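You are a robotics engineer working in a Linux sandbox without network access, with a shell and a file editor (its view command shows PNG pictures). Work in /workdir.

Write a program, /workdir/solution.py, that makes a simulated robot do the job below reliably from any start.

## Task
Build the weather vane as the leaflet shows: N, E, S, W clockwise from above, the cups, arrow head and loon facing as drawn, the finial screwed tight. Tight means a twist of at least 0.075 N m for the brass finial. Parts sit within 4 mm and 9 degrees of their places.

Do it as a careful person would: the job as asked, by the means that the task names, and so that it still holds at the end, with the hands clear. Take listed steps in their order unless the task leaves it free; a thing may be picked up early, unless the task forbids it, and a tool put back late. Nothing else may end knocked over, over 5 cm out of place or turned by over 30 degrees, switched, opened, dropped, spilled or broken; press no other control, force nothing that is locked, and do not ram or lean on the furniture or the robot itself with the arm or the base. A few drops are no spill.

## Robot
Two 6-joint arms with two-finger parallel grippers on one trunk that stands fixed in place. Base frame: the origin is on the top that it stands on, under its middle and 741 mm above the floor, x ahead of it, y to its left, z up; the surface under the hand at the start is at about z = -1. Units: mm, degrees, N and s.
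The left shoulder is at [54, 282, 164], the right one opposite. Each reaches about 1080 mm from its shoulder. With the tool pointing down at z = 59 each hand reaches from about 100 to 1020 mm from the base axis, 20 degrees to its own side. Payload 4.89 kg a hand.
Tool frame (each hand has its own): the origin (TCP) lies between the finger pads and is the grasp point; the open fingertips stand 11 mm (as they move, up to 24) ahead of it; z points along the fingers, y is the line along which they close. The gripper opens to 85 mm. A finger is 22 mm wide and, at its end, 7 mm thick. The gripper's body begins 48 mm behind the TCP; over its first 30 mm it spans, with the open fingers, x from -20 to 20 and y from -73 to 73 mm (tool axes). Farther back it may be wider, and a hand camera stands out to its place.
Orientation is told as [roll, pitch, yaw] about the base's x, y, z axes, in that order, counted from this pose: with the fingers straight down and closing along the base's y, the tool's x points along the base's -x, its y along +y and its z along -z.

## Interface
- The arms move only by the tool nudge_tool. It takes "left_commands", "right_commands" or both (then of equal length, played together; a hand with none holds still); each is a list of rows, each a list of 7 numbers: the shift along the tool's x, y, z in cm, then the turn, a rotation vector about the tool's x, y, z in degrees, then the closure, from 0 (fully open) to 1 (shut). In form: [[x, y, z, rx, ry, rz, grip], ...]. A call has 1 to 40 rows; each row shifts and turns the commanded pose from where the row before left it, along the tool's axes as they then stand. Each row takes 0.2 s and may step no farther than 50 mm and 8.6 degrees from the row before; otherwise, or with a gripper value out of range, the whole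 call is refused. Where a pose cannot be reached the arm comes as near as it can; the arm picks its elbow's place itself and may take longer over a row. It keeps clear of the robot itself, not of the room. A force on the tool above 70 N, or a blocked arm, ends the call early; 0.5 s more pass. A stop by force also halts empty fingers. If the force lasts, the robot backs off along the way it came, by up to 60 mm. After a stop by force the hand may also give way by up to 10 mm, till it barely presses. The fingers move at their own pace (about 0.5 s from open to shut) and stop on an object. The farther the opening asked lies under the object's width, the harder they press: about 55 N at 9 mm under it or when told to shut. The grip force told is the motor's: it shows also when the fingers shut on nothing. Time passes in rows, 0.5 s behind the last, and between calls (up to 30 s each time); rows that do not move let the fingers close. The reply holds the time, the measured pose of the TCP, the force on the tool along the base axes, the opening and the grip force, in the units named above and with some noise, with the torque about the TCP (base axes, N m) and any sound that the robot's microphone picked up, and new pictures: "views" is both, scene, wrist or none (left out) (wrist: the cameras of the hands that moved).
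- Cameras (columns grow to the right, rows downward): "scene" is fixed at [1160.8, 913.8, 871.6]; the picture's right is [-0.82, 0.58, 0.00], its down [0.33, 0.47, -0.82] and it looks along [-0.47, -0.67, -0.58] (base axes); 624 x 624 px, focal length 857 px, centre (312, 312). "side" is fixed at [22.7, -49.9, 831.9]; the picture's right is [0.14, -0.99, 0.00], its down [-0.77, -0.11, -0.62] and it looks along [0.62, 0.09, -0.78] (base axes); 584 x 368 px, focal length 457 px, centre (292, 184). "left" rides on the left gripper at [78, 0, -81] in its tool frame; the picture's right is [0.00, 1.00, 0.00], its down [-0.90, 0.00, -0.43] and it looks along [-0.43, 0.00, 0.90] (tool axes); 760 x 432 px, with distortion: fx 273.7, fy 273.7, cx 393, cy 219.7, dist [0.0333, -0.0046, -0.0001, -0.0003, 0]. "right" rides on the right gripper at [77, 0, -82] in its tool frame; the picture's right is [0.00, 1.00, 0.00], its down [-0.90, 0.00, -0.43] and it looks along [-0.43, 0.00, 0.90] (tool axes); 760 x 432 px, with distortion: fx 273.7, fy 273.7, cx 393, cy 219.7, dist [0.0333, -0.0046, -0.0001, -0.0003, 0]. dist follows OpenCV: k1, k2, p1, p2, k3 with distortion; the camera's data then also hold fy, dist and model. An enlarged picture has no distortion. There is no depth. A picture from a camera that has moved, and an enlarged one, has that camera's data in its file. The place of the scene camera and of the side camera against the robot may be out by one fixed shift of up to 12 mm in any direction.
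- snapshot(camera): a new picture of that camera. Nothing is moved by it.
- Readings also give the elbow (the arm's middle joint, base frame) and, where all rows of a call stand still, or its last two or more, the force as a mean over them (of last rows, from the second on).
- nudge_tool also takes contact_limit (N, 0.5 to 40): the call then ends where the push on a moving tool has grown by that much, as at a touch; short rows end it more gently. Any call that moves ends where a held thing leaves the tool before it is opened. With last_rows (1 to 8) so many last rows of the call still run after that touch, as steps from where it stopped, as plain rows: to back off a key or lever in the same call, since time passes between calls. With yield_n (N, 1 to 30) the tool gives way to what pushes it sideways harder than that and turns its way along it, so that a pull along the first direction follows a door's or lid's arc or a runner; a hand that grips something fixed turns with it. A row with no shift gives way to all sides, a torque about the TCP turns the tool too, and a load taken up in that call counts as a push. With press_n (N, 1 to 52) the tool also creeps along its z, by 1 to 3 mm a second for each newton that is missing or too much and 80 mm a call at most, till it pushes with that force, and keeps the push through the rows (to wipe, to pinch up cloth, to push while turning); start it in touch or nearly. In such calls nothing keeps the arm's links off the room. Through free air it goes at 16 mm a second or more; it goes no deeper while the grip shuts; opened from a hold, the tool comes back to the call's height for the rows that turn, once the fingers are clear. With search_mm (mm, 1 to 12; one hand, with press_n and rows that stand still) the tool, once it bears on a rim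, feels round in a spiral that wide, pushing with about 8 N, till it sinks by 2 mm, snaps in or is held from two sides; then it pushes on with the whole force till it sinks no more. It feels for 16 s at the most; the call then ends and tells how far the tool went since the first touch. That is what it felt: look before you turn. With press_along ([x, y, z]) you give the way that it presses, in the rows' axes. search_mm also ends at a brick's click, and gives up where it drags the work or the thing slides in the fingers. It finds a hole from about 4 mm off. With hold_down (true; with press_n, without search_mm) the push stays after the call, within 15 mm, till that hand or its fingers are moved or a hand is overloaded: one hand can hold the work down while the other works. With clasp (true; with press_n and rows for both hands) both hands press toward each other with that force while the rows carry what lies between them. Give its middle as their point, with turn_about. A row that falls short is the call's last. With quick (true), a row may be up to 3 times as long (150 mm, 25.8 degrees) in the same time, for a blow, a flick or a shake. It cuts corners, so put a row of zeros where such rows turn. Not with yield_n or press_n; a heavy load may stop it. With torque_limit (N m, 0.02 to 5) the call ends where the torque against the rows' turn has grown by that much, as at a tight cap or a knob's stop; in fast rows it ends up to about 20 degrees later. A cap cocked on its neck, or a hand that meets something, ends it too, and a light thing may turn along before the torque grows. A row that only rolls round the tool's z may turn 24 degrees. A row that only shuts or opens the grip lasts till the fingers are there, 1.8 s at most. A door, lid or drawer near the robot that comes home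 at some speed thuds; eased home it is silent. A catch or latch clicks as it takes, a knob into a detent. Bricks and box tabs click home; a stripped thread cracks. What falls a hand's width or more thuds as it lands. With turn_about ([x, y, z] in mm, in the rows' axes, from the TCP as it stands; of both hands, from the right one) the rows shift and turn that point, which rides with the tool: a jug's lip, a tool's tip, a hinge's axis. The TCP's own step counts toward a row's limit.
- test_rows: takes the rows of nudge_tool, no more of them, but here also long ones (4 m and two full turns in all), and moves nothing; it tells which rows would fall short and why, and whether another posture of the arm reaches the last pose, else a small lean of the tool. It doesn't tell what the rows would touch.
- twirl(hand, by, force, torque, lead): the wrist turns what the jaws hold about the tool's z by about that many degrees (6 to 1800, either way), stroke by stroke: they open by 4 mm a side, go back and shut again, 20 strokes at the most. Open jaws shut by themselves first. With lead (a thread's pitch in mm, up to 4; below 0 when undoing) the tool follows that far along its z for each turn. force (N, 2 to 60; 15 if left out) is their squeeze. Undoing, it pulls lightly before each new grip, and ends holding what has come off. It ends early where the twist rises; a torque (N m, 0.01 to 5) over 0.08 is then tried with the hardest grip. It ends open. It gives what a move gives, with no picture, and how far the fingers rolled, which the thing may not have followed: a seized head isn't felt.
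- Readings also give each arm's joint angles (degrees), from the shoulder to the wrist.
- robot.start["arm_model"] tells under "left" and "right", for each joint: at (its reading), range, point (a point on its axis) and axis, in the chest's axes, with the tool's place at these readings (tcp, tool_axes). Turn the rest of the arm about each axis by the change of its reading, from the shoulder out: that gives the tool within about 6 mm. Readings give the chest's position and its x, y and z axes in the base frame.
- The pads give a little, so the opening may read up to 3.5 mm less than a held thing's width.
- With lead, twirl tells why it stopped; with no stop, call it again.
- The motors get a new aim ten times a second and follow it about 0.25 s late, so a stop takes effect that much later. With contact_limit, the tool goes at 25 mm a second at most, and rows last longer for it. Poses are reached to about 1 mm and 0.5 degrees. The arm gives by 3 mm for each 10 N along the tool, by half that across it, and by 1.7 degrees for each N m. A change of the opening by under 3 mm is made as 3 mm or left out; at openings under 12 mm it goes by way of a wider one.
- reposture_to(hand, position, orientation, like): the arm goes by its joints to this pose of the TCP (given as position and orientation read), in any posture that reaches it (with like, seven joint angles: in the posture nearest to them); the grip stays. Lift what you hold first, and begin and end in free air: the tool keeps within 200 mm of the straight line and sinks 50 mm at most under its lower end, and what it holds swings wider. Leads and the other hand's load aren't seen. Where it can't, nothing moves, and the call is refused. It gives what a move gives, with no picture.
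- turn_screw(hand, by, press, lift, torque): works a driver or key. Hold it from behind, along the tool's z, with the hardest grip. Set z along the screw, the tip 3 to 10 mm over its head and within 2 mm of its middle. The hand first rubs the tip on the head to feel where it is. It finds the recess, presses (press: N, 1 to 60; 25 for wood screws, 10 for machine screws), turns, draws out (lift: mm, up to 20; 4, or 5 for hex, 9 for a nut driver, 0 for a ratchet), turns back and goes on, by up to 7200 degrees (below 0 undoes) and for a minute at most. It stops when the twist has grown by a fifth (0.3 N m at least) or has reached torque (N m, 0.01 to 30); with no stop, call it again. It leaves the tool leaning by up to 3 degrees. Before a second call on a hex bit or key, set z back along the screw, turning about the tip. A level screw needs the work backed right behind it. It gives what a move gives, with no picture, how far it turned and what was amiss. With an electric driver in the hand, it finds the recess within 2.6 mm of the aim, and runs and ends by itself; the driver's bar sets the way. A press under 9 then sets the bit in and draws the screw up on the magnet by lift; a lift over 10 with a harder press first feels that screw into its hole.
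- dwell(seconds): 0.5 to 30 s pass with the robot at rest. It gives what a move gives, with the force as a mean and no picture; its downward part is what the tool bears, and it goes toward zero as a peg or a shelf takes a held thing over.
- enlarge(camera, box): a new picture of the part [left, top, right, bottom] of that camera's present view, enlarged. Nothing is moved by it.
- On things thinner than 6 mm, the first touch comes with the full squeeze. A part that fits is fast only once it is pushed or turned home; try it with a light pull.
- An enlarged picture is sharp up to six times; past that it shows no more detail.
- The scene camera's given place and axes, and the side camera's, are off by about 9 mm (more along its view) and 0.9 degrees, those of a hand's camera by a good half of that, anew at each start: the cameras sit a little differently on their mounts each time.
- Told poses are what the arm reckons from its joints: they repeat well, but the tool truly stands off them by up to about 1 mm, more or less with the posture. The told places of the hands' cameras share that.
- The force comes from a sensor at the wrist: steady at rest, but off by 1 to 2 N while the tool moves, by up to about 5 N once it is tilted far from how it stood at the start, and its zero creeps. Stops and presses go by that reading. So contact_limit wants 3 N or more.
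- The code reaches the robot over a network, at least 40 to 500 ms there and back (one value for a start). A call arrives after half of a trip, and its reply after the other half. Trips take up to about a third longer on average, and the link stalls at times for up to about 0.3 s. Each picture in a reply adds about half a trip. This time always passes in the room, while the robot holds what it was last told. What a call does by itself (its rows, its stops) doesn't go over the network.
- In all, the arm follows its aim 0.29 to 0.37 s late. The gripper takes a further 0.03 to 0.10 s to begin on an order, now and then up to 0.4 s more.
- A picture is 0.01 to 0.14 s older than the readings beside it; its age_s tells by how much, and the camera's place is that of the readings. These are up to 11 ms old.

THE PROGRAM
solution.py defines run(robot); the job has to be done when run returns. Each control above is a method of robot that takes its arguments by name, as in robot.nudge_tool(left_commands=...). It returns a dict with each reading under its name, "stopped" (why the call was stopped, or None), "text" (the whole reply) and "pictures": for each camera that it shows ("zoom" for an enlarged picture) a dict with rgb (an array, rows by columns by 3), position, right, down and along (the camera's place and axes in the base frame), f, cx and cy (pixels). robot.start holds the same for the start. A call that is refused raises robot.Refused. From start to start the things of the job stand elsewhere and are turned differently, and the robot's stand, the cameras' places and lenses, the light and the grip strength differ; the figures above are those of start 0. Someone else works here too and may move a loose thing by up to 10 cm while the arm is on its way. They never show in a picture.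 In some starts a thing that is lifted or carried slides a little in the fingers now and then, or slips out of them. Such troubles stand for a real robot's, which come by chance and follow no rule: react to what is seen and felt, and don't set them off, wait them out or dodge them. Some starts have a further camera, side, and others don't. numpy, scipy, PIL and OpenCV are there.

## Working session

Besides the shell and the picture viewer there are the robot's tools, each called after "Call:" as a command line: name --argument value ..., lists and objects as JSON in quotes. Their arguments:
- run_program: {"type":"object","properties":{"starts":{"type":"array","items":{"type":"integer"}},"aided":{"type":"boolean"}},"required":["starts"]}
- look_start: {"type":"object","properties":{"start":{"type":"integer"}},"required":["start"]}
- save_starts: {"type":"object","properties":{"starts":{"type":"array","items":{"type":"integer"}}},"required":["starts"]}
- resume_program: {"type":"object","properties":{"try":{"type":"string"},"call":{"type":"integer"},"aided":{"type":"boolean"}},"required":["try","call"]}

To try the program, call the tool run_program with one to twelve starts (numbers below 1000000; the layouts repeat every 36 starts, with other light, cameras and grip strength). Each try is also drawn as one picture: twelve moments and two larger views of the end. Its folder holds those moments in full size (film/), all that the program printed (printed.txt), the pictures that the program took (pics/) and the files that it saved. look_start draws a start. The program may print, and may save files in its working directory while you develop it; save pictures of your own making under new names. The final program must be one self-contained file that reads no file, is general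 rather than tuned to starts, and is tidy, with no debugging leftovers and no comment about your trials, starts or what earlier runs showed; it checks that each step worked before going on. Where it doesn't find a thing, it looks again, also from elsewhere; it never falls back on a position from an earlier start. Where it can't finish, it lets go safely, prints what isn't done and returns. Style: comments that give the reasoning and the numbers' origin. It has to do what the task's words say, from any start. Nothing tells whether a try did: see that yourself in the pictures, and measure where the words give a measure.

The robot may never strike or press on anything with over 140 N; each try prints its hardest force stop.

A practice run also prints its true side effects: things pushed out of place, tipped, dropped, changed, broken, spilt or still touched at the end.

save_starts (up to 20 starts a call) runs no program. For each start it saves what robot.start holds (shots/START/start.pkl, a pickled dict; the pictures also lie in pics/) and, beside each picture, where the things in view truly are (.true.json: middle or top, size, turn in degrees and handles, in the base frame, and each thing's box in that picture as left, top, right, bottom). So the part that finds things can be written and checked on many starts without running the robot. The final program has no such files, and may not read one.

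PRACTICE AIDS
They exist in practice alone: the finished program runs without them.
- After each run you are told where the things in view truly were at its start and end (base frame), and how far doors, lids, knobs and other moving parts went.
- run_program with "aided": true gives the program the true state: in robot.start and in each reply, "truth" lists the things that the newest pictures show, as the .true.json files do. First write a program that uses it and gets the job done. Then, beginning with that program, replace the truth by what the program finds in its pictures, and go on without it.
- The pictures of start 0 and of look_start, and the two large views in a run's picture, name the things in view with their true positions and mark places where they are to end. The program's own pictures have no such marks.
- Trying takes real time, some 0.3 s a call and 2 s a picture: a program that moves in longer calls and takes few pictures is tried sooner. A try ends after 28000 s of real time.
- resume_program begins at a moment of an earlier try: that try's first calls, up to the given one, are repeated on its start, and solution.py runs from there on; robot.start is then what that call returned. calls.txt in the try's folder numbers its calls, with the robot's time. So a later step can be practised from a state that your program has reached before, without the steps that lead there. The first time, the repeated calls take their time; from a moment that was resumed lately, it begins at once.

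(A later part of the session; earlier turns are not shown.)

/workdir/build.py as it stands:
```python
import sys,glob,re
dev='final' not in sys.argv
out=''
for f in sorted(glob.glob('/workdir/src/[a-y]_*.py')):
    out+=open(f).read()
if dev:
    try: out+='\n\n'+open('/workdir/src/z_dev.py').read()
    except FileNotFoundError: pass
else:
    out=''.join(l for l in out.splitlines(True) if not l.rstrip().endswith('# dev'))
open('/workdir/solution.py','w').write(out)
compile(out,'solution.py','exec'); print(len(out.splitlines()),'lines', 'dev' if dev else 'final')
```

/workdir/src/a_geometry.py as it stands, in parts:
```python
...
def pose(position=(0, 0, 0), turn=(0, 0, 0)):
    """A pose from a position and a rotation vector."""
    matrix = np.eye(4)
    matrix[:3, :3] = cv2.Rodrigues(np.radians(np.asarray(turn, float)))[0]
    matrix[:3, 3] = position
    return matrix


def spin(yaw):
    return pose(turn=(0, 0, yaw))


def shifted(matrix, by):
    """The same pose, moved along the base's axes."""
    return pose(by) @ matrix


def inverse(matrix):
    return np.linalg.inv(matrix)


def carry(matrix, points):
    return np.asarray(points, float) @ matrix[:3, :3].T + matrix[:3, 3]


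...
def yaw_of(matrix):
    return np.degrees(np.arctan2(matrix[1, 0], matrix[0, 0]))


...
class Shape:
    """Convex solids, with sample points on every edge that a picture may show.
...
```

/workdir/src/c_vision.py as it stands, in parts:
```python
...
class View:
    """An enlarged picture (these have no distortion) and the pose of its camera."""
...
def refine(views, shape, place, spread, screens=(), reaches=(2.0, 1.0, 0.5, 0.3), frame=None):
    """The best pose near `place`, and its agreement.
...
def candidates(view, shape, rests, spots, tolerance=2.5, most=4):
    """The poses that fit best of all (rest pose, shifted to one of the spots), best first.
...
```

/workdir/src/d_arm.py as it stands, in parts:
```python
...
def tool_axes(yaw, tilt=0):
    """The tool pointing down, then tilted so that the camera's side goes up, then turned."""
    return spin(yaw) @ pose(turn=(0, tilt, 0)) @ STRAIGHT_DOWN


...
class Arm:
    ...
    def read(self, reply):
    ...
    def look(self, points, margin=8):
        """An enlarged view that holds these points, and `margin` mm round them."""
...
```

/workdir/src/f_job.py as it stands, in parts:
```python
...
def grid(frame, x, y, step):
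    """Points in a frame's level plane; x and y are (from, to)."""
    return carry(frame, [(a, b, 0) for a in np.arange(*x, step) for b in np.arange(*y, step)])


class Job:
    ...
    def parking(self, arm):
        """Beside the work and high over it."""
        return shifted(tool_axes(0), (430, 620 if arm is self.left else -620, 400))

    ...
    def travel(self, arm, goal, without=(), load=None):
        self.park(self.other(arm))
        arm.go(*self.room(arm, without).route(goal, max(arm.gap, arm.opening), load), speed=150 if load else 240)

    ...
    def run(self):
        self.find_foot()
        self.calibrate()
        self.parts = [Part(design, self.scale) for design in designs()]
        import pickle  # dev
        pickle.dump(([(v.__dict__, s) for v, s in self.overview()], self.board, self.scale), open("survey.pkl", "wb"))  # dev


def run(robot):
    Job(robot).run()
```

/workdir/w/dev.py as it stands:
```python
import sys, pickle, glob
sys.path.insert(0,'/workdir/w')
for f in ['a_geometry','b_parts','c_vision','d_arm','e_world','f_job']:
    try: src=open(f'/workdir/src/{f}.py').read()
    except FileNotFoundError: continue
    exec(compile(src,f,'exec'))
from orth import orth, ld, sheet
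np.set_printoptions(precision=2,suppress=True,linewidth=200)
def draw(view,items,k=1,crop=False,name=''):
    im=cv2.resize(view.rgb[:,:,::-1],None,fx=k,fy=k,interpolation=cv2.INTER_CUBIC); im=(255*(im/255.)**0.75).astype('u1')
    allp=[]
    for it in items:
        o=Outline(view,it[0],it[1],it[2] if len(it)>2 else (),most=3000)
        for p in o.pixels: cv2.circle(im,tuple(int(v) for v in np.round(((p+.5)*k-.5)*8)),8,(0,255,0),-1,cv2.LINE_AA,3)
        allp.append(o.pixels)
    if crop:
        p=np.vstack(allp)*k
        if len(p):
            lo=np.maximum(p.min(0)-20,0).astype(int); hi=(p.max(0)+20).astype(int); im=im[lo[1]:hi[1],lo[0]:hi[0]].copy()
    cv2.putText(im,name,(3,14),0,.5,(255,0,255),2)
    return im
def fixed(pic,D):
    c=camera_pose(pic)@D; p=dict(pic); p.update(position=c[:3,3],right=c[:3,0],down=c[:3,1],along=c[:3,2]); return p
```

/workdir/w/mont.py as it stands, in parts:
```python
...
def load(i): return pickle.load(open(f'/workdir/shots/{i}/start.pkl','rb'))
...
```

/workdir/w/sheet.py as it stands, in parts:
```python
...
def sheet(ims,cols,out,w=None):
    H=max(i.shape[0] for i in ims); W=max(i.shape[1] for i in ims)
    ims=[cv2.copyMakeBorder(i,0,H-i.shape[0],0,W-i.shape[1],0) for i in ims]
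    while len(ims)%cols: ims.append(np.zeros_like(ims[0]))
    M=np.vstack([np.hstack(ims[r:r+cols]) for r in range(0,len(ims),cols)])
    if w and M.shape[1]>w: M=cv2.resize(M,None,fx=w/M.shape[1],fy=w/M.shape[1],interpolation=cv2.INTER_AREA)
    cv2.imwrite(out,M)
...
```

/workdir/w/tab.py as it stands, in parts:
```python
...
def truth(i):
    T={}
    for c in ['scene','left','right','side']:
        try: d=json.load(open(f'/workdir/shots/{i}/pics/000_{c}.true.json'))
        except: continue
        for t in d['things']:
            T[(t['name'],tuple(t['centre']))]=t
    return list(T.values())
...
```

Call:
run_program --starts '[18,2,7,21]'

```text
start 18: the program ran to its end; ended at 63 s after 37 calls; force stops 0; side effects: none; picture: runs/008_start18/film.png
truly, at the start (base frame, mm): weather vane foot middle [502.0, 61.0, 117.0], turned 90.0 degrees; copper rain skirt middle [645.0, -219.0, 15.0], turned 90.0 degrees; large copper ball middle [645.0, -133.0, 24.0], turned 90.0 degrees; compass cross middle [463.0, -132.0, 12.0], turned 135.0 degrees; mast sleeve middle [573.0, -200.0, 29.0], turned 90.0 degrees; cup rotor middle [463.0, 263.0, 16.0], turned 90.0 degrees; small copper ball middle [570.0, 253.0, 18.0], turned 90.0 degrees; brass thrust ring middle [571.0, 339.0, 17.0], turned 90.0 degrees; vane bar middle [656.0, 60.0, 16.0], turned 90.0 degrees; north letter middle [500.0, -310.0, 32.0], turned 90.0 degrees; east letter middle [654.0, -311.0, 32.0], turned 90.0 degrees; south letter middle [577.0, -310.0, 32.0], turned 90.0 degrees; west letter middle [423.0, -309.0, 32.0], turned 90.0 degrees; wind cup middle [429.0, 436.0, 32.0], turned 90.0 degrees; wind cup middle [501.0, 436.0, 32.0], turned 90.0 degrees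; wind cup middle [574.0, 435.0, 32.0], turned 90.0 degrees
truly, at the end (base frame, mm): weather vane foot middle [502.0, 61.0, 117.0], turned 90.0 degrees; copper rain skirt middle [645.0, -219.0, 15.0], turned 90.0 degrees; large copper ball middle [645.0, -133.0, 24.0], turned 90.0 degrees; compass cross middle [463.0, -132.0, 12.0], turned 135.0 degrees; mast sleeve middle [573.0, -200.0, 29.0], turned 90.0 degrees; cup rotor middle [463.0, 263.0, 16.0], turned 90.0 degrees; small copper ball middle [570.0, 253.0, 18.0], turned 90.0 degrees; brass thrust ring middle [571.0, 339.0, 17.0], turned 90.0 degrees; vane bar middle [656.0, 60.0, 16.0], turned 90.0 degrees; north letter middle [500.0, -310.0, 32.0], turned 90.0 degrees; east letter middle [654.0, -311.0, 32.0], turned 90.0 degrees; south letter middle [577.0, -310.0, 32.0], turned 90.0 degrees; west letter middle [423.0, -309.0, 32.0], turned 90.0 degrees; wind cup middle [429.0, 436.0, 32.0], turned 90.0 degrees; wind cup middle [501.0, 436.0, 32.0], turned 90.0 degrees; wind cup middle [574.0, 435.0, 32.0], turned 90.0 degrees
cal 0.86 cal 0.83 cal 0.82 cal 0.85 cal 0.91 cal 0.87 cal 0.84 cal 0.85 cal 0.85 cal 0.83 [ 5.01564e+02  6.10800e+01  6.15300e+00  8.96650e+01  9.55000e-01
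  2.94800e+00  3.20300e+00 -5.13000e+00  7.10000e-02  1.67000e-01
  3.26000e-01  5.24600e+00 -5.46000e-01 -5.47200e+00 -6.70000e-02
  1.20000e-02  4.60000e-01]

start 2: the program ran to its end; ended at 68 s after 37 calls; force stops 0; side effects: none; picture: runs/008_start2/film.png
truly, at the start (base frame, mm): weather vane foot middle [445.0, -131.0, 120.0], turned 76.0 degrees; copper rain skirt middle [517.0, -442.0, 16.0], turned 76.0 degrees; large copper ball middle [539.0, -356.0, 25.0], turned 76.0 degrees; compass cross middle [359.0, -311.0, 13.0], turned 121.0 degrees; mast sleeve middle [451.0, -405.0, 31.0], turned 76.0 degrees; cup rotor middle [456.0, 79.0, 17.0], turned 76.0 degrees; small copper ball middle [559.0, 42.0, 19.0], turned 76.0 degrees; brass thrust ring middle [581.0, 128.0, 18.0], turned 76.0 degrees; vane bar middle [597.0, -169.0, 17.0], turned 76.0 degrees; north letter middle [352.0, -496.0, 34.0], turned 76.0 degrees; east letter middle [504.0, -534.0, 34.0], turned 76.0 degrees; south letter middle [428.0, -515.0, 34.0], turned 76.0 degrees; west letter middle [276.0, -477.0, 34.0], turned 76.0 degrees; wind cup middle [465.0, 258.0, 34.0], turned 76.0 degrees; wind cup middle [536.0, 240.0, 34.0], turned 76.0 degrees; wind cup middle [607.0, 222.0, 34.0], turned 76.0 degrees
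truly, at the end (base frame, mm): weather vane foot middle [445.0, -131.0, 120.0], turned 76.0 degrees; copper rain skirt middle [517.0, -442.0, 16.0], turned 76.0 degrees; large copper ball middle [539.0, -356.0, 25.0], turned 76.0 degrees; compass cross middle [359.0, -311.0, 13.0], turned 121.0 degrees; mast sleeve middle [451.0, -405.0, 31.0], turned 76.0 degrees; cup rotor middle [456.0, 79.0, 17.0], turned 76.0 degrees; small copper ball middle [559.0, 42.0, 19.0], turned 76.0 degrees; brass thrust ring middle [581.0, 128.0, 18.0], turned 76.0 degrees; vane bar middle [597.0, -169.0, 17.0], turned 76.0 degrees; north letter middle [352.0, -496.0, 34.0], turned 76.0 degrees; east letter middle [504.0, -534.0, 34.0], turned 76.0 degrees; south letter middle [428.0, -515.0, 34.0], turned 76.0 degrees; west letter middle [276.0, -477.0, 34.0], turned 76.0 degrees; wind cup middle [465.0, 258.0, 34.0], turned 76.0 degrees; wind cup middle [536.0, 240.0, 34.0], turned 76.0 degrees; wind cup middle [607.0, 222.0, 34.0], turned 76.0 degrees
cal 0.94 cal 0.94 cal 0.9 cal 0.91 cal 0.94 cal 0.93 cal 0.89 cal 0.84 cal 0.91 cal 0.91 [ 4.44771e+02 -1.30481e+02  6.26700e+00  7.57190e+01  9.74000e-01
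 -2.76000e-01  2.86200e+00  9.31100e+00 -2.42000e-01 -1.40000e-01
 -5.48000e-01 -3.35000e-01  5.75000e-01  4.35900e+00 -6.95000e-01
 -6.57000e-01 -1.62000e-01]

start 7: the program ran to its end; ended at 76 s after 37 calls; force stops 0; side effects: vane leaflet is still touched; picture: runs/008_start7/film.png
truly, at the start (base frame, mm): weather vane foot middle [476.0, 139.0, 119.0], turned 101.0 degrees; copper rain skirt middle [671.0, -109.0, 16.0], turned 101.0 degrees; large copper ball middle [654.0, -23.0, 25.0], turned 101.0 degrees; compass cross middle [474.0, -58.0, 13.0], turned 146.0 degrees; mast sleeve middle [596.0, -104.0, 31.0], turned 101.0 degrees; cup rotor middle [398.0, 330.0, 17.0], turned 101.0 degrees; small copper ball middle [505.0, 341.0, 19.0], turned 101.0 degrees; brass thrust ring middle [489.0, 426.0, 18.0], turned 101.0 degrees; vane bar middle [627.0, 168.0, 17.0], turned 101.0 degrees; north letter middle [546.0, -226.0, 34.0], turned 101.0 degrees; east letter middle [698.0, -197.0, 34.0], turned 101.0 degrees; south letter middle [622.0, -212.0, 34.0], turned 101.0 degrees; west letter middle [470.0, -241.0, 34.0], turned 101.0 degrees; wind cup middle [331.0, 494.0, 34.0], turned 101.0 degrees; wind cup middle [402.0, 508.0, 34.0], turned 101.0 degrees; wind cup middle [473.0, 522.0, 34.0], turned 101.0 degrees
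truly, at the end (base frame, mm): weather vane foot middle [476.0, 139.0, 119.0], turned 101.0 degrees; copper rain skirt middle [671.0, -109.0, 16.0], turned 101.0 degrees; large copper ball middle [654.0, -23.0, 25.0], turned 101.0 degrees; compass cross middle [474.0, -58.0, 13.0], turned 146.0 degrees; mast sleeve middle [596.0, -104.0, 31.0], turned 101.0 degrees; cup rotor middle [398.0, 330.0, 17.0], turned 101.0 degrees; small copper ball middle [505.0, 341.0, 19.0], turned 101.0 degrees; brass thrust ring middle [489.0, 426.0, 18.0], turned 101.0 degrees; vane bar middle [627.0, 168.0, 17.0], turned 101.0 degrees; north letter middle [546.0, -226.0, 34.0], turned 101.0 degrees; east letter middle [698.0, -197.0, 34.0], turned 101.0 degrees; south letter middle [622.0, -212.0, 34.0], turned 101.0 degrees; west letter middle [470.0, -241.0, 34.0], turned 101.0 degrees; wind cup middle [331.0, 494.0, 34.0], turned 101.0 degrees; wind cup middle [402.0, 508.0, 34.0], turned 101.0 degrees; wind cup middle [473.0, 522.0, 34.0], turned 101.0 degrees
cal 0.95 cal 0.91 cal 0.91 cal 0.89 cal 0.93 cal 0.94 cal 0.9 cal 0.87 cal 0.93 cal 0.93 [ 4.75704e+02  1.38882e+02  7.77100e+00  1.00944e+02  9.59000e-01
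  1.71800e+00 -3.98100e+00 -3.14800e+00  2.43000e-01  2.59000e-01
 -1.20000e-01 -7.08600e+00  2.06000e-01 -3.79100e+00  1.70000e-01
 -1.52000e-01  1.65000e-01]

start 21: the program ran to its end; ended at 78 s after 37 calls; force stops 0; side effects: none; picture: runs/008_start21/film.png
truly, at the start (base frame, mm): weather vane foot middle [482.0, -44.0, 119.0], turned 79.0 degrees; copper rain skirt middle [568.0, -344.0, 17.0], turned 79.0 degrees; large copper ball middle [585.0, -260.0, 25.0], turned 79.0 degrees; compass cross middle [407.0, -224.0, 14.0], turned 124.0 degrees; mast sleeve middle [502.0, -311.0, 31.0], turned 79.0 degrees; cup rotor middle [483.0, 162.0, 17.0], turned 79.0 degrees; small copper ball middle [586.0, 131.0, 19.0], turned 79.0 degrees; brass thrust ring middle [603.0, 216.0, 18.0], turned 79.0 degrees; vane bar middle [633.0, -74.0, 17.0], turned 79.0 degrees; north letter middle [409.0, -405.0, 34.0], turned 79.0 degrees; east letter middle [560.0, -436.0, 34.0], turned 79.0 degrees; south letter middle [485.0, -420.0, 34.0], turned 79.0 degrees; west letter middle [334.0, -390.0, 34.0], turned 79.0 degrees; wind cup middle [483.0, 338.0, 34.0], turned 79.0 degrees; wind cup middle [554.0, 323.0, 34.0], turned 79.0 degrees; wind cup middle [624.0, 309.0, 34.0], turned 79.0 degrees
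truly, at the end (base frame, mm): weather vane foot middle [482.0, -44.0, 119.0], turned 79.0 degrees; copper rain skirt middle [568.0, -344.0, 17.0], turned 79.0 degrees; large copper ball middle [585.0, -260.0, 25.0], turned 79.0 degrees; compass cross middle [407.0, -224.0, 14.0], turned 124.0 degrees; mast sleeve middle [502.0, -311.0, 31.0], turned 79.0 degrees; cup rotor middle [483.0, 162.0, 17.0], turned 79.0 degrees; small copper ball middle [586.0, 131.0, 19.0], turned 79.0 degrees; brass thrust ring middle [603.0, 216.0, 18.0], turned 79.0 degrees; vane bar middle [633.0, -74.0, 17.0], turned 79.0 degrees; north letter middle [409.0, -405.0, 34.0], turned 79.0 degrees; east letter middle [560.0, -436.0, 34.0], turned 79.0 degrees; south letter middle [485.0, -420.0, 34.0], turned 79.0 degrees; west letter middle [334.0, -390.0, 34.0], turned 79.0 degrees; wind cup middle [483.0, 338.0, 34.0], turned 79.0 degrees; wind cup middle [554.0, 323.0, 34.0], turned 79.0 degrees; wind cup middle [624.0, 309.0, 34.0], turned 79.0 degrees
cal 0.88 cal 0.9 cal 0.86 cal 0.85 cal 0.89 cal 0.89 cal 0.84 cal 0.86 cal 0.87 cal 0.88 [ 4.81456e+02 -4.33550e+01  8.81700e+00  7.86070e+01  9.51000e-01
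 -5.30800e+00 -8.70000e-02  1.51900e+00  1.06000e-01 -3.40000e-02
  2.25000e-01 -6.01000e-01 -1.73100e+00  2.28900e+00  6.80000e-02
 -7.60000e-02 -1.48000e-01]
```

View /workdir/runs/008_start7/film.png

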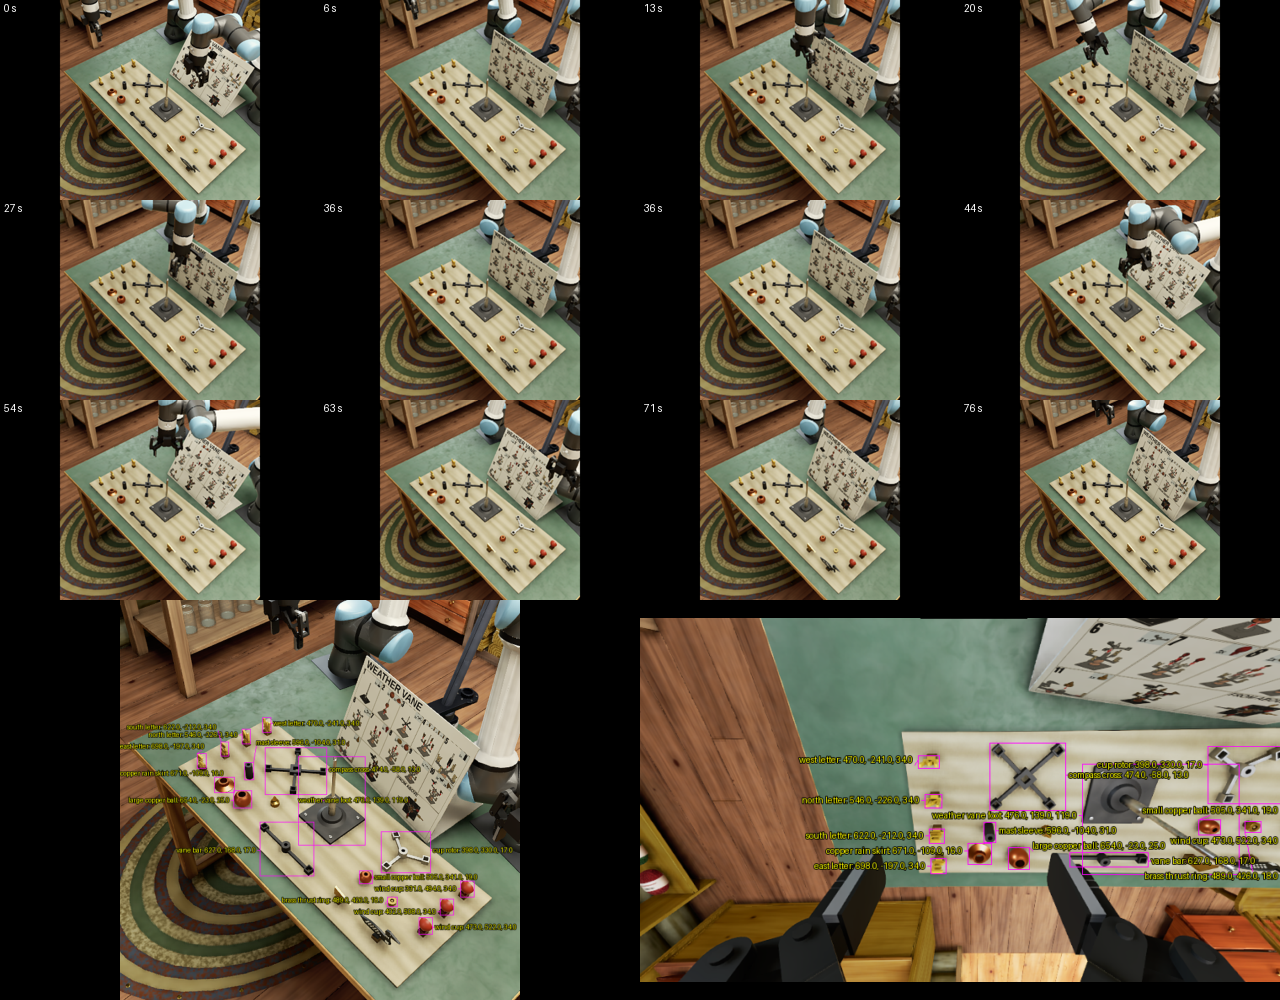

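```bash
cd /workdir/w && ls ../runs/008_start7 ../runs/008_start7/film && python3 -c "
from tab import *
for i in [18,2,7,21]:
    T=truth(i); print(i,[(t['name'][-6:],t['size'],t['foot_top_z']) for t in T if t['name'] in('weather vane foot','vane bar','mast sleeve')])
"
```

```text
../runs/008_start7:
calls.txt
film
film.png
pics
printed.txt
solution.py
survey.pkl

../runs/008_start7/film:
00_0s.png
01_6s.png
02_13s.png
03_20s.png
04_27s.png
05_36s.png
06_36s.png
07_44s.png
08_54s.png
09_63s.png
10_71s.png
11_76s.png
18 [('e foot', [125.0, 125.0, 224.0], [5.0, 229.0]), ('sleeve', [21.0, 21.0, 48.0], [5.0, 53.0]), ('ne bar', [190.0, 23.0, 21.0], [5.0, 27.0])]
2 [('e foot', [127.0, 127.0, 228.0], [6.0, 234.0]), ('sleeve', [22.0, 22.0, 49.0], [6.0, 55.0]), ('ne bar', [194.0, 23.0, 22.0], [6.0, 28.0])]
7 [('e foot', [126.0, 126.0, 225.0], [7.0, 231.0]), ('sleeve', [21.0, 21.0, 48.0], [7.0, 55.0]), ('ne bar', [191.0, 23.0, 21.0], [7.0, 28.0])]
21 [('e foot', [125.0, 125.0, 223.0], [7.0, 230.0]), ('sleeve', [21.0, 21.0, 48.0], [7.0, 55.0]), ('ne bar', [190.0, 23.0, 21.0], [7.0, 28.0])]
```

```bash
cd /workdir/w && python3 -c "
import cv2,numpy as np
a=[cv2.imread(f'../runs/008_start7/film/{n}.png') for n in ['00_0s','01_6s','08_54s']]
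print(a[0].shape)
s=cv2.imread('../shots/7/pics/000_side.png'); print(s.shape)
top=np.hstack(a); s=cv2.resize(s,None,fx=1.6,fy=1.6)
out=np.zeros((top.shape[0]+s.shape[0],max(top.shape[1],s.shape[1]),3),'u1'); out[:top.shape[0],:top.shape[1]]=top; out[top.shape[0]:,:s.shape[1]]=s
cv2.imwrite('o.png',out)"
```

```text
(400, 640, 3)
(368, 584, 3)
```

View /workdir/w/o.png

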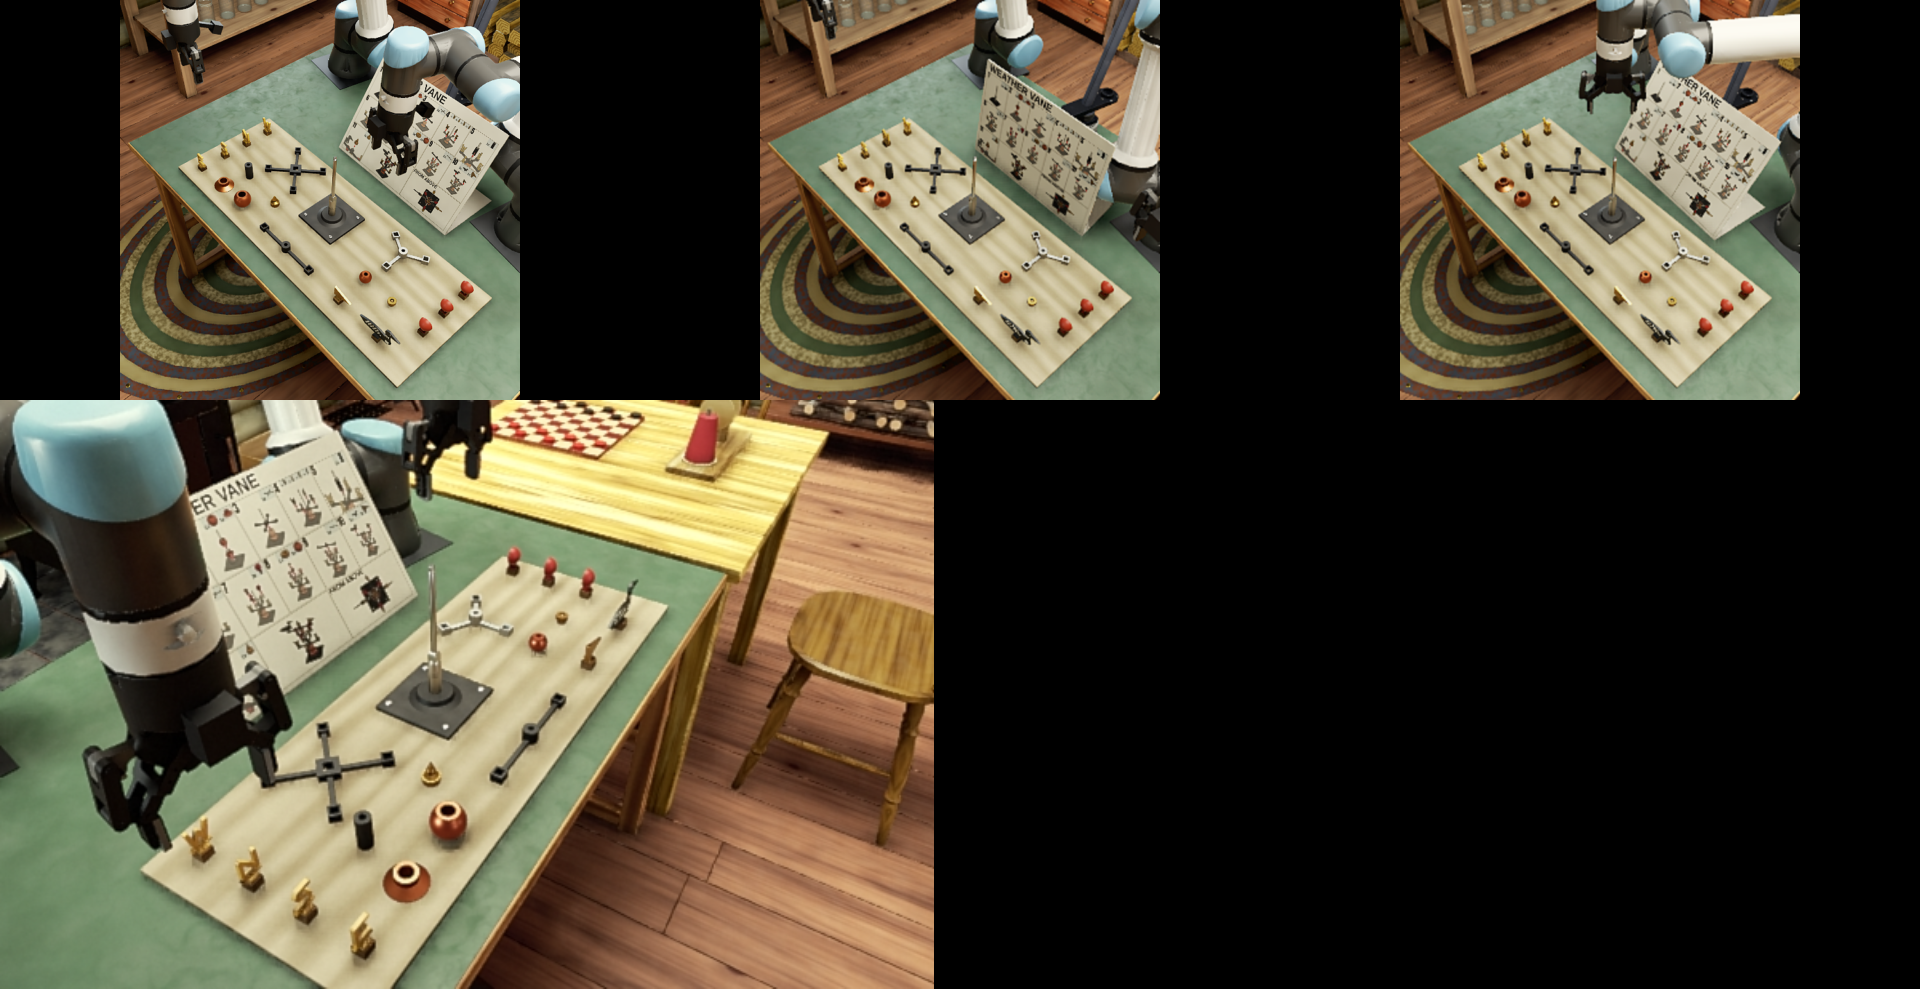

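```bash
cd /workdir/w && cat > lf.py <<'EOF'
from dims import *
from tab import truth
def card(w,h,lean,t=3):
    a=np.radians(lean); 
    return [np.array([(x,l*np.sin(a)+d,l*np.cos(a)) for x in(-w/2,w/2) for l in (0,h) for d in (0,t)])],[]
sh=Shape(*card(430,310,30),step=6)
res=[];ims=[]
for i in range(36):
    s=pickle.load(open(f'../shots/{i}/start.pkl','rb'))
    f=[t for t in truth(i) if t['name']=='weather vane foot'][0]
    F=pose([*f['centre'][:2],0])@spin(f['yaw'])
    vs=[View(s['pictures'][c]) for c in ('scene','side')]
    best=[]
    for v in vs:
        spots=grid(F,(-260,260),(170,300),6)
        c=candidates(v,sh,[spin(f['yaw']+d) for d in range(-21,22,3)],spots,8,2)
        for sc,p in c:
            p,a=refine(vs,sh,p,(15,15,2,1,.1,3),reaches=(15,10,6,4))
            best.append((a,p))
    a,p=max(best,key=lambda x:x[0]); L=inverse(F)@p
    print(i,round(a,2),'foot',f['centre'][:2],f['yaw'],'rel',L[:2,3].round(),round(yaw_of(L)),'top corners',carry(p,[(215,155,268),(-215,155,268)])[:,:2].round().tolist())
    res.append(p)
    if i<12: ims.append(cv2.resize(draw(vs[0],[(sh,p)],1,False,str(i)),(470,470)))
sheet(ims,4,'o.png',1900); pickle.dump(res,open('leaf.pkl','wb'))
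EOF
python3 lf.py
```

```text
0 0.79 foot [504.0, 61.0] 93.0 rel [ 49. 179.] 1 top corners [[152.0, 299.0], [184.0, -129.0]]
1 0.8 foot [498.0, 122.0] 98.0 rel [  4. 204.] -4 top corners [[128.0, 297.0], [155.0, -132.0]]
2 0.74 foot [445.0, -131.0] 76.0 rel [106. 175.] -3 top corners [[215.0, 259.0], [90.0, -152.0]]
3 0.6 foot [490.0, 79.0] 89.0 rel [ 12. 205.] 4 top corners [[121.0, 301.0], [141.0, -129.0]]
4 0.64 foot [474.0, 105.0] 97.0 rel [-51. 204.] -8 top corners [[125.0, 241.0], [120.0, -189.0]]
5 0.73 foot [476.0, 107.0] 95.0 rel [ 22. 179.] -2 top corners [[131.0, 321.0], [151.0, -109.0]]
6 0.8 foot [488.0, 114.0] 98.0 rel [ 37. 219.] 2 top corners [[75.0, 305.0], [150.0, -118.0]]
7 0.67 foot [476.0, 139.0] 101.0 rel [ -8. 179.] -5 top corners [[126.0, 293.0], [170.0, -135.0]]
8 0.78 foot [497.0, 23.0] 85.0 rel [ 43. 241.] 7 top corners [[100.0, 299.0], [111.0, -131.0]]
9 0.54 foot [505.0, 13.0] 87.0 rel [ 60. 190.] 7 top corners [[148.0, 301.0], [177.0, -127.0]]
10 0.62 foot [531.0, 50.0] 89.0 rel [-16. 207.] -9 top corners [[207.0, 279.0], [134.0, -145.0]]
11 0.69 foot [506.0, 48.0] 90.0 rel [-26. 206.] -10 top corners [[182.0, 259.0], [111.0, -165.0]]
12 0.7 foot [479.0, 124.0] 102.0 rel [ 43. 200.] -9 top corners [[108.0, 334.0], [131.0, -96.0]]
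13 0.74 foot [489.0, 51.0] 86.0 rel [ 35. 193.] 6 top corners [[137.0, 309.0], [151.0, -120.0]]
14 0.68 foot [485.0, 112.0] 97.0 rel [ -1. 217.] -6 top corners [[111.0, 296.0], [119.0, -133.0]]
15 0.65 foot [455.0, 146.0] 100.0 rel [-55. 176.] -8 top corners [[128.0, 270.0], [144.0, -159.0]]
16 0.7 foot [472.0, 151.0] 99.0 rel [-67. 186.] 1 top corners [[109.0, 261.0], [182.0, -162.0]]
17 0.65 foot [504.0, -15.0] 84.0 rel [-37. 214.] 0 top corners [[157.0, 201.0], [110.0, -226.0]]
18 0.59 foot [502.0, 61.0] 90.0 rel [-17. 230.] -3 top corners [[129.0, 268.0], [106.0, -161.0]]
19 0.74 foot [489.0, 94.0] 97.0 rel [ 20. 212.] 0 top corners [[96.0, 282.0], [149.0, -145.0]]
20 0.67 foot [495.0, -4.0] 84.0 rel [-26. 218.] 2 top corners [[135.0, 220.0], [105.0, -209.0]]
21 0.61 foot [482.0, -44.0] 79.0 rel [136. 181.] 1 top corners [[215.0, 362.0], [141.0, -62.0]]
22 0.7 foot [494.0, -9.0] 87.0 rel [ -2. 196.] -7 top corners [[182.0, 237.0], [108.0, -187.0]]
23 0.62 foot [497.0, 59.0] 92.0 rel [ 22. 207.] -3 top corners [[137.0, 284.0], [131.0, -146.0]]
24 0.58 foot [517.0, 116.0] 97.0 rel [ 12. 234.] -12 top corners [[147.0, 325.0], [110.0, -103.0]]
25 0.66 foot [468.0, 139.0] 99.0 rel [-48. 186.] 0 top corners [[104.0, 253.0], [175.0, -171.0]]
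26 0.65 foot [511.0, -5.0] 83.0 rel [  1. 176.] -4 top corners [[226.0, 255.0], [143.0, -167.0]]
27 0.67 foot [504.0, -11.0] 83.0 rel [ 53. 202.] 8 top corners [[153.0, 285.0], [158.0, -145.0]]
28 0.56 foot [483.0, 89.0] 94.0 rel [-45. 207.] 4 top corners [[96.0, 221.0], [156.0, -205.0]]
29 0.69 foot [511.0, 85.0] 92.0 rel [ 43. 193.] 1 top corners [[151.0, 327.0], [174.0, -102.0]]
30 0.74 foot [485.0, 8.0] 80.0 rel [-65. 178.] -7 top corners [[211.0, 220.0], [88.0, -192.0]]
31 0.55 foot [510.0, 46.0] 100.0 rel [ 86. 183.] 1 top corners [[122.0, 281.0], [203.0, -141.0]]
32 0.63 foot [505.0, 27.0] 86.0 rel [105. 236.] 5 top corners [[118.0, 365.0], [126.0, -65.0]]
33 0.77 foot [511.0, -2.0] 97.0 rel [ 93. 214.] -10 top corners [[142.0, 283.0], [122.0, -147.0]]
34 0.66 foot [485.0, 26.0] 89.0 rel [ 85. 198.] -1 top corners [[139.0, 326.0], [128.0, -103.0]]
35 0.61 foot [495.0, 15.0] 98.0 rel [ 52. 208.] -6 top corners [[119.0, 246.0], [136.0, -183.0]]
```

View /workdir/w/o.png

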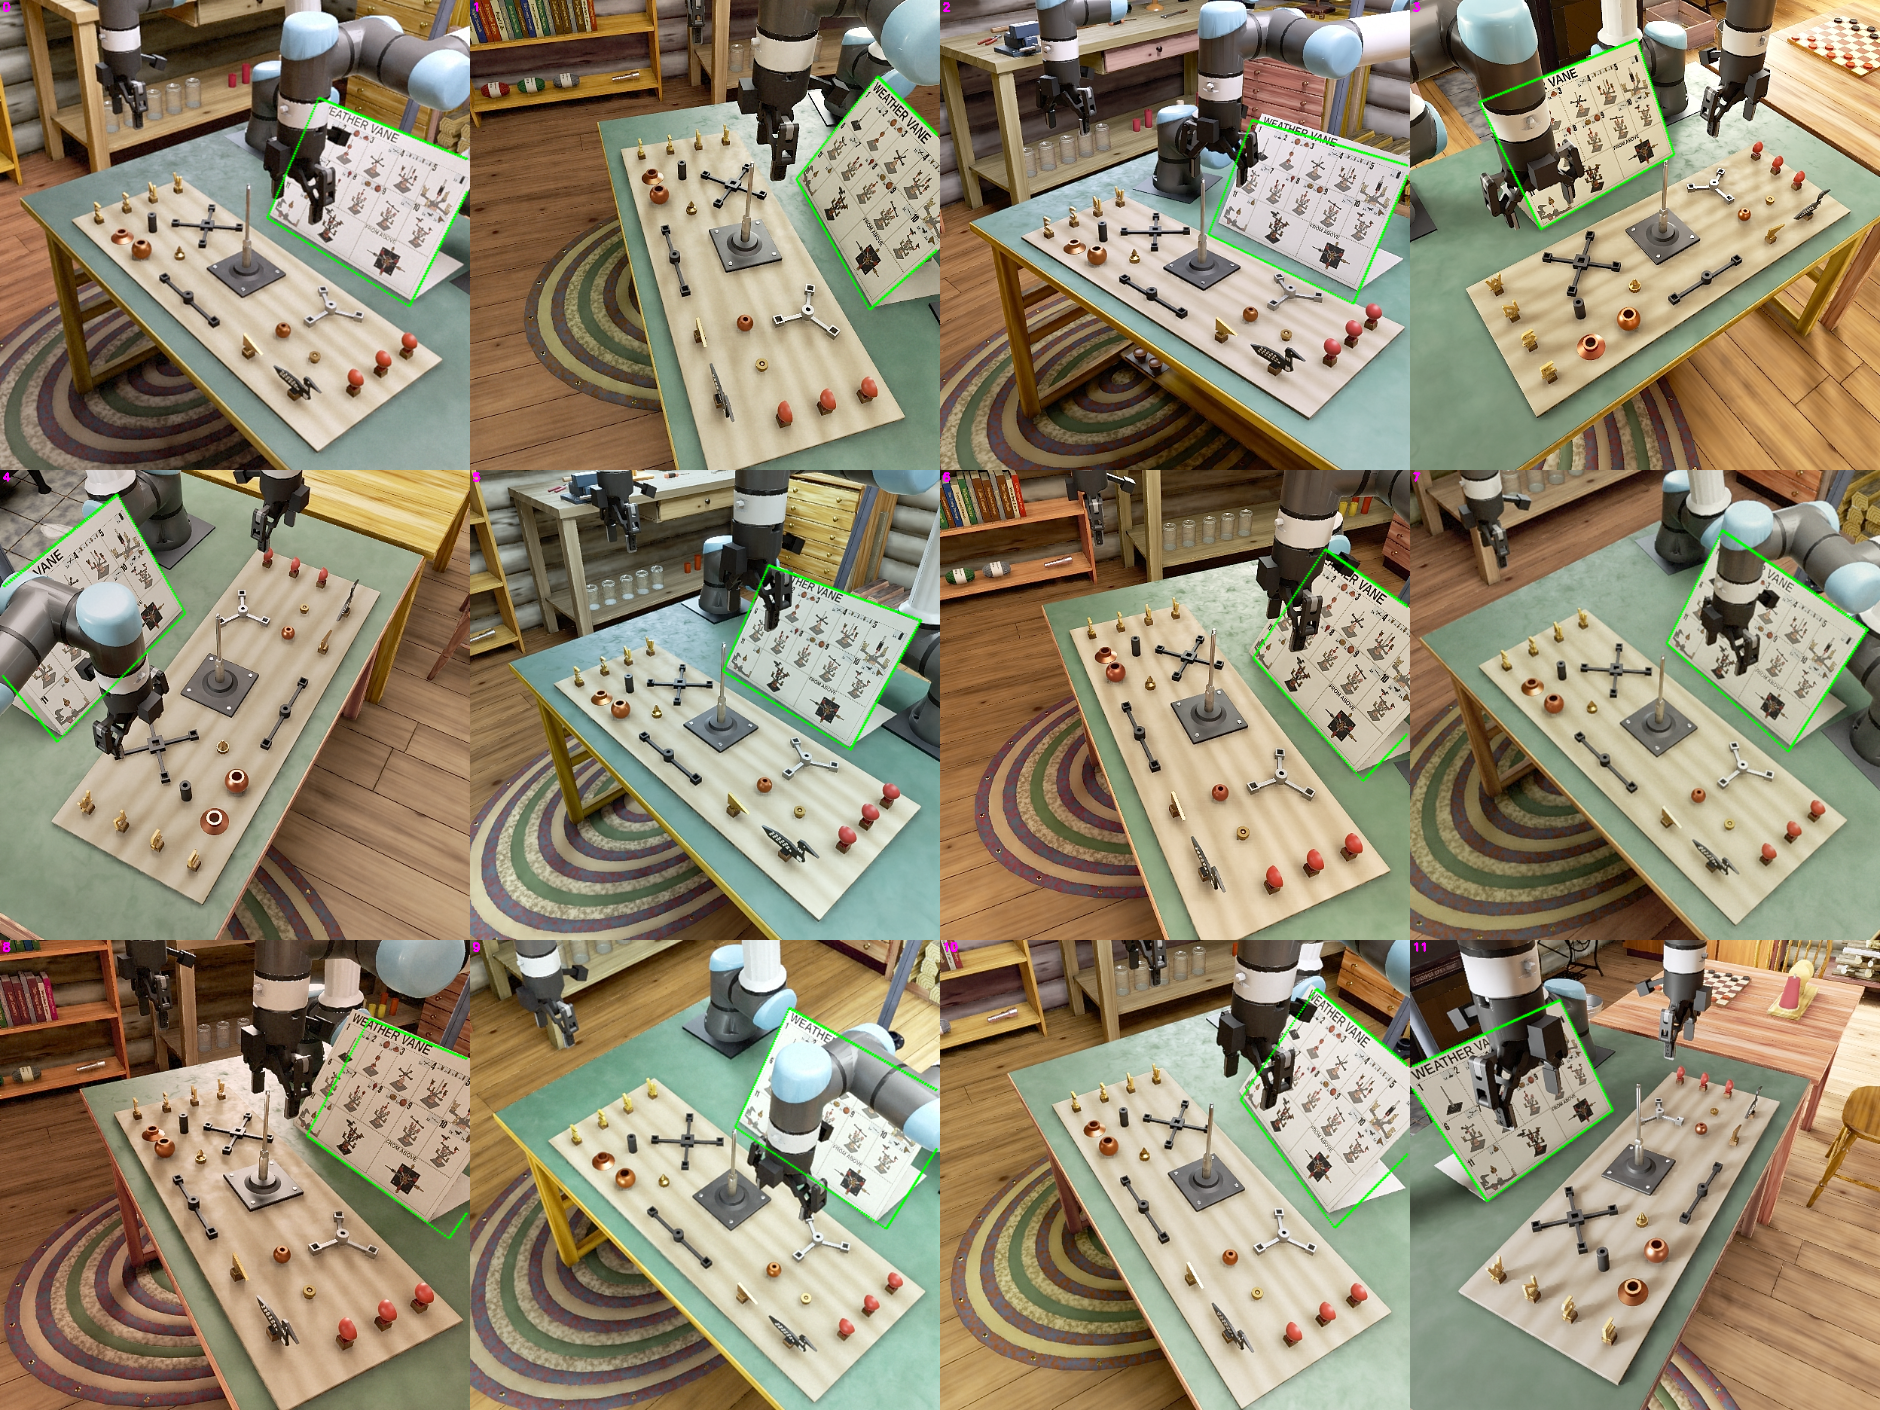

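```bash
cd /workdir && python3 - <<'EOF'
p='/workdir/src/f_job.py'
s=open(p).read()
s=s.replace("(430, 620 if arm is self.left else -620, 400))","(420, 290 if arm is self.left else -290, 600))")
s=s.replace("""        import pickle  # dev
""","""        import pickle  # dev
        vs = []  # dev
        for x, y, yaw in ((520, -60, 170), (480, 100, -170), (450, -200, 140), (330, 0, 175)):  # dev
            arm = self.right if yaw > 0 else self.left  # dev
            self.travel(arm, shifted(tool_axes(yaw, 15), (x, y, 420)))  # dev
            vs.append(arm.look([(a, b, c) for a, c in ((320, 0), (100, 280)) for b in (-230, 370)]).__dict__)  # dev
        pickle.dump((vs, self.board, self.scale), open("leaf.pkl", "wb"))  # dev
        return  # dev
""")
s=s.replace("((520, -60, 170), (480, 100, -170), (450, -200, 140), (330, 0, 175))","((560, -60, 170), (520, 100, -170), (480, -200, 140), (420, 0, 175))")
open(p,'w').write(s)
EOF
python3 build.py
```

```text
1032 lines dev
```

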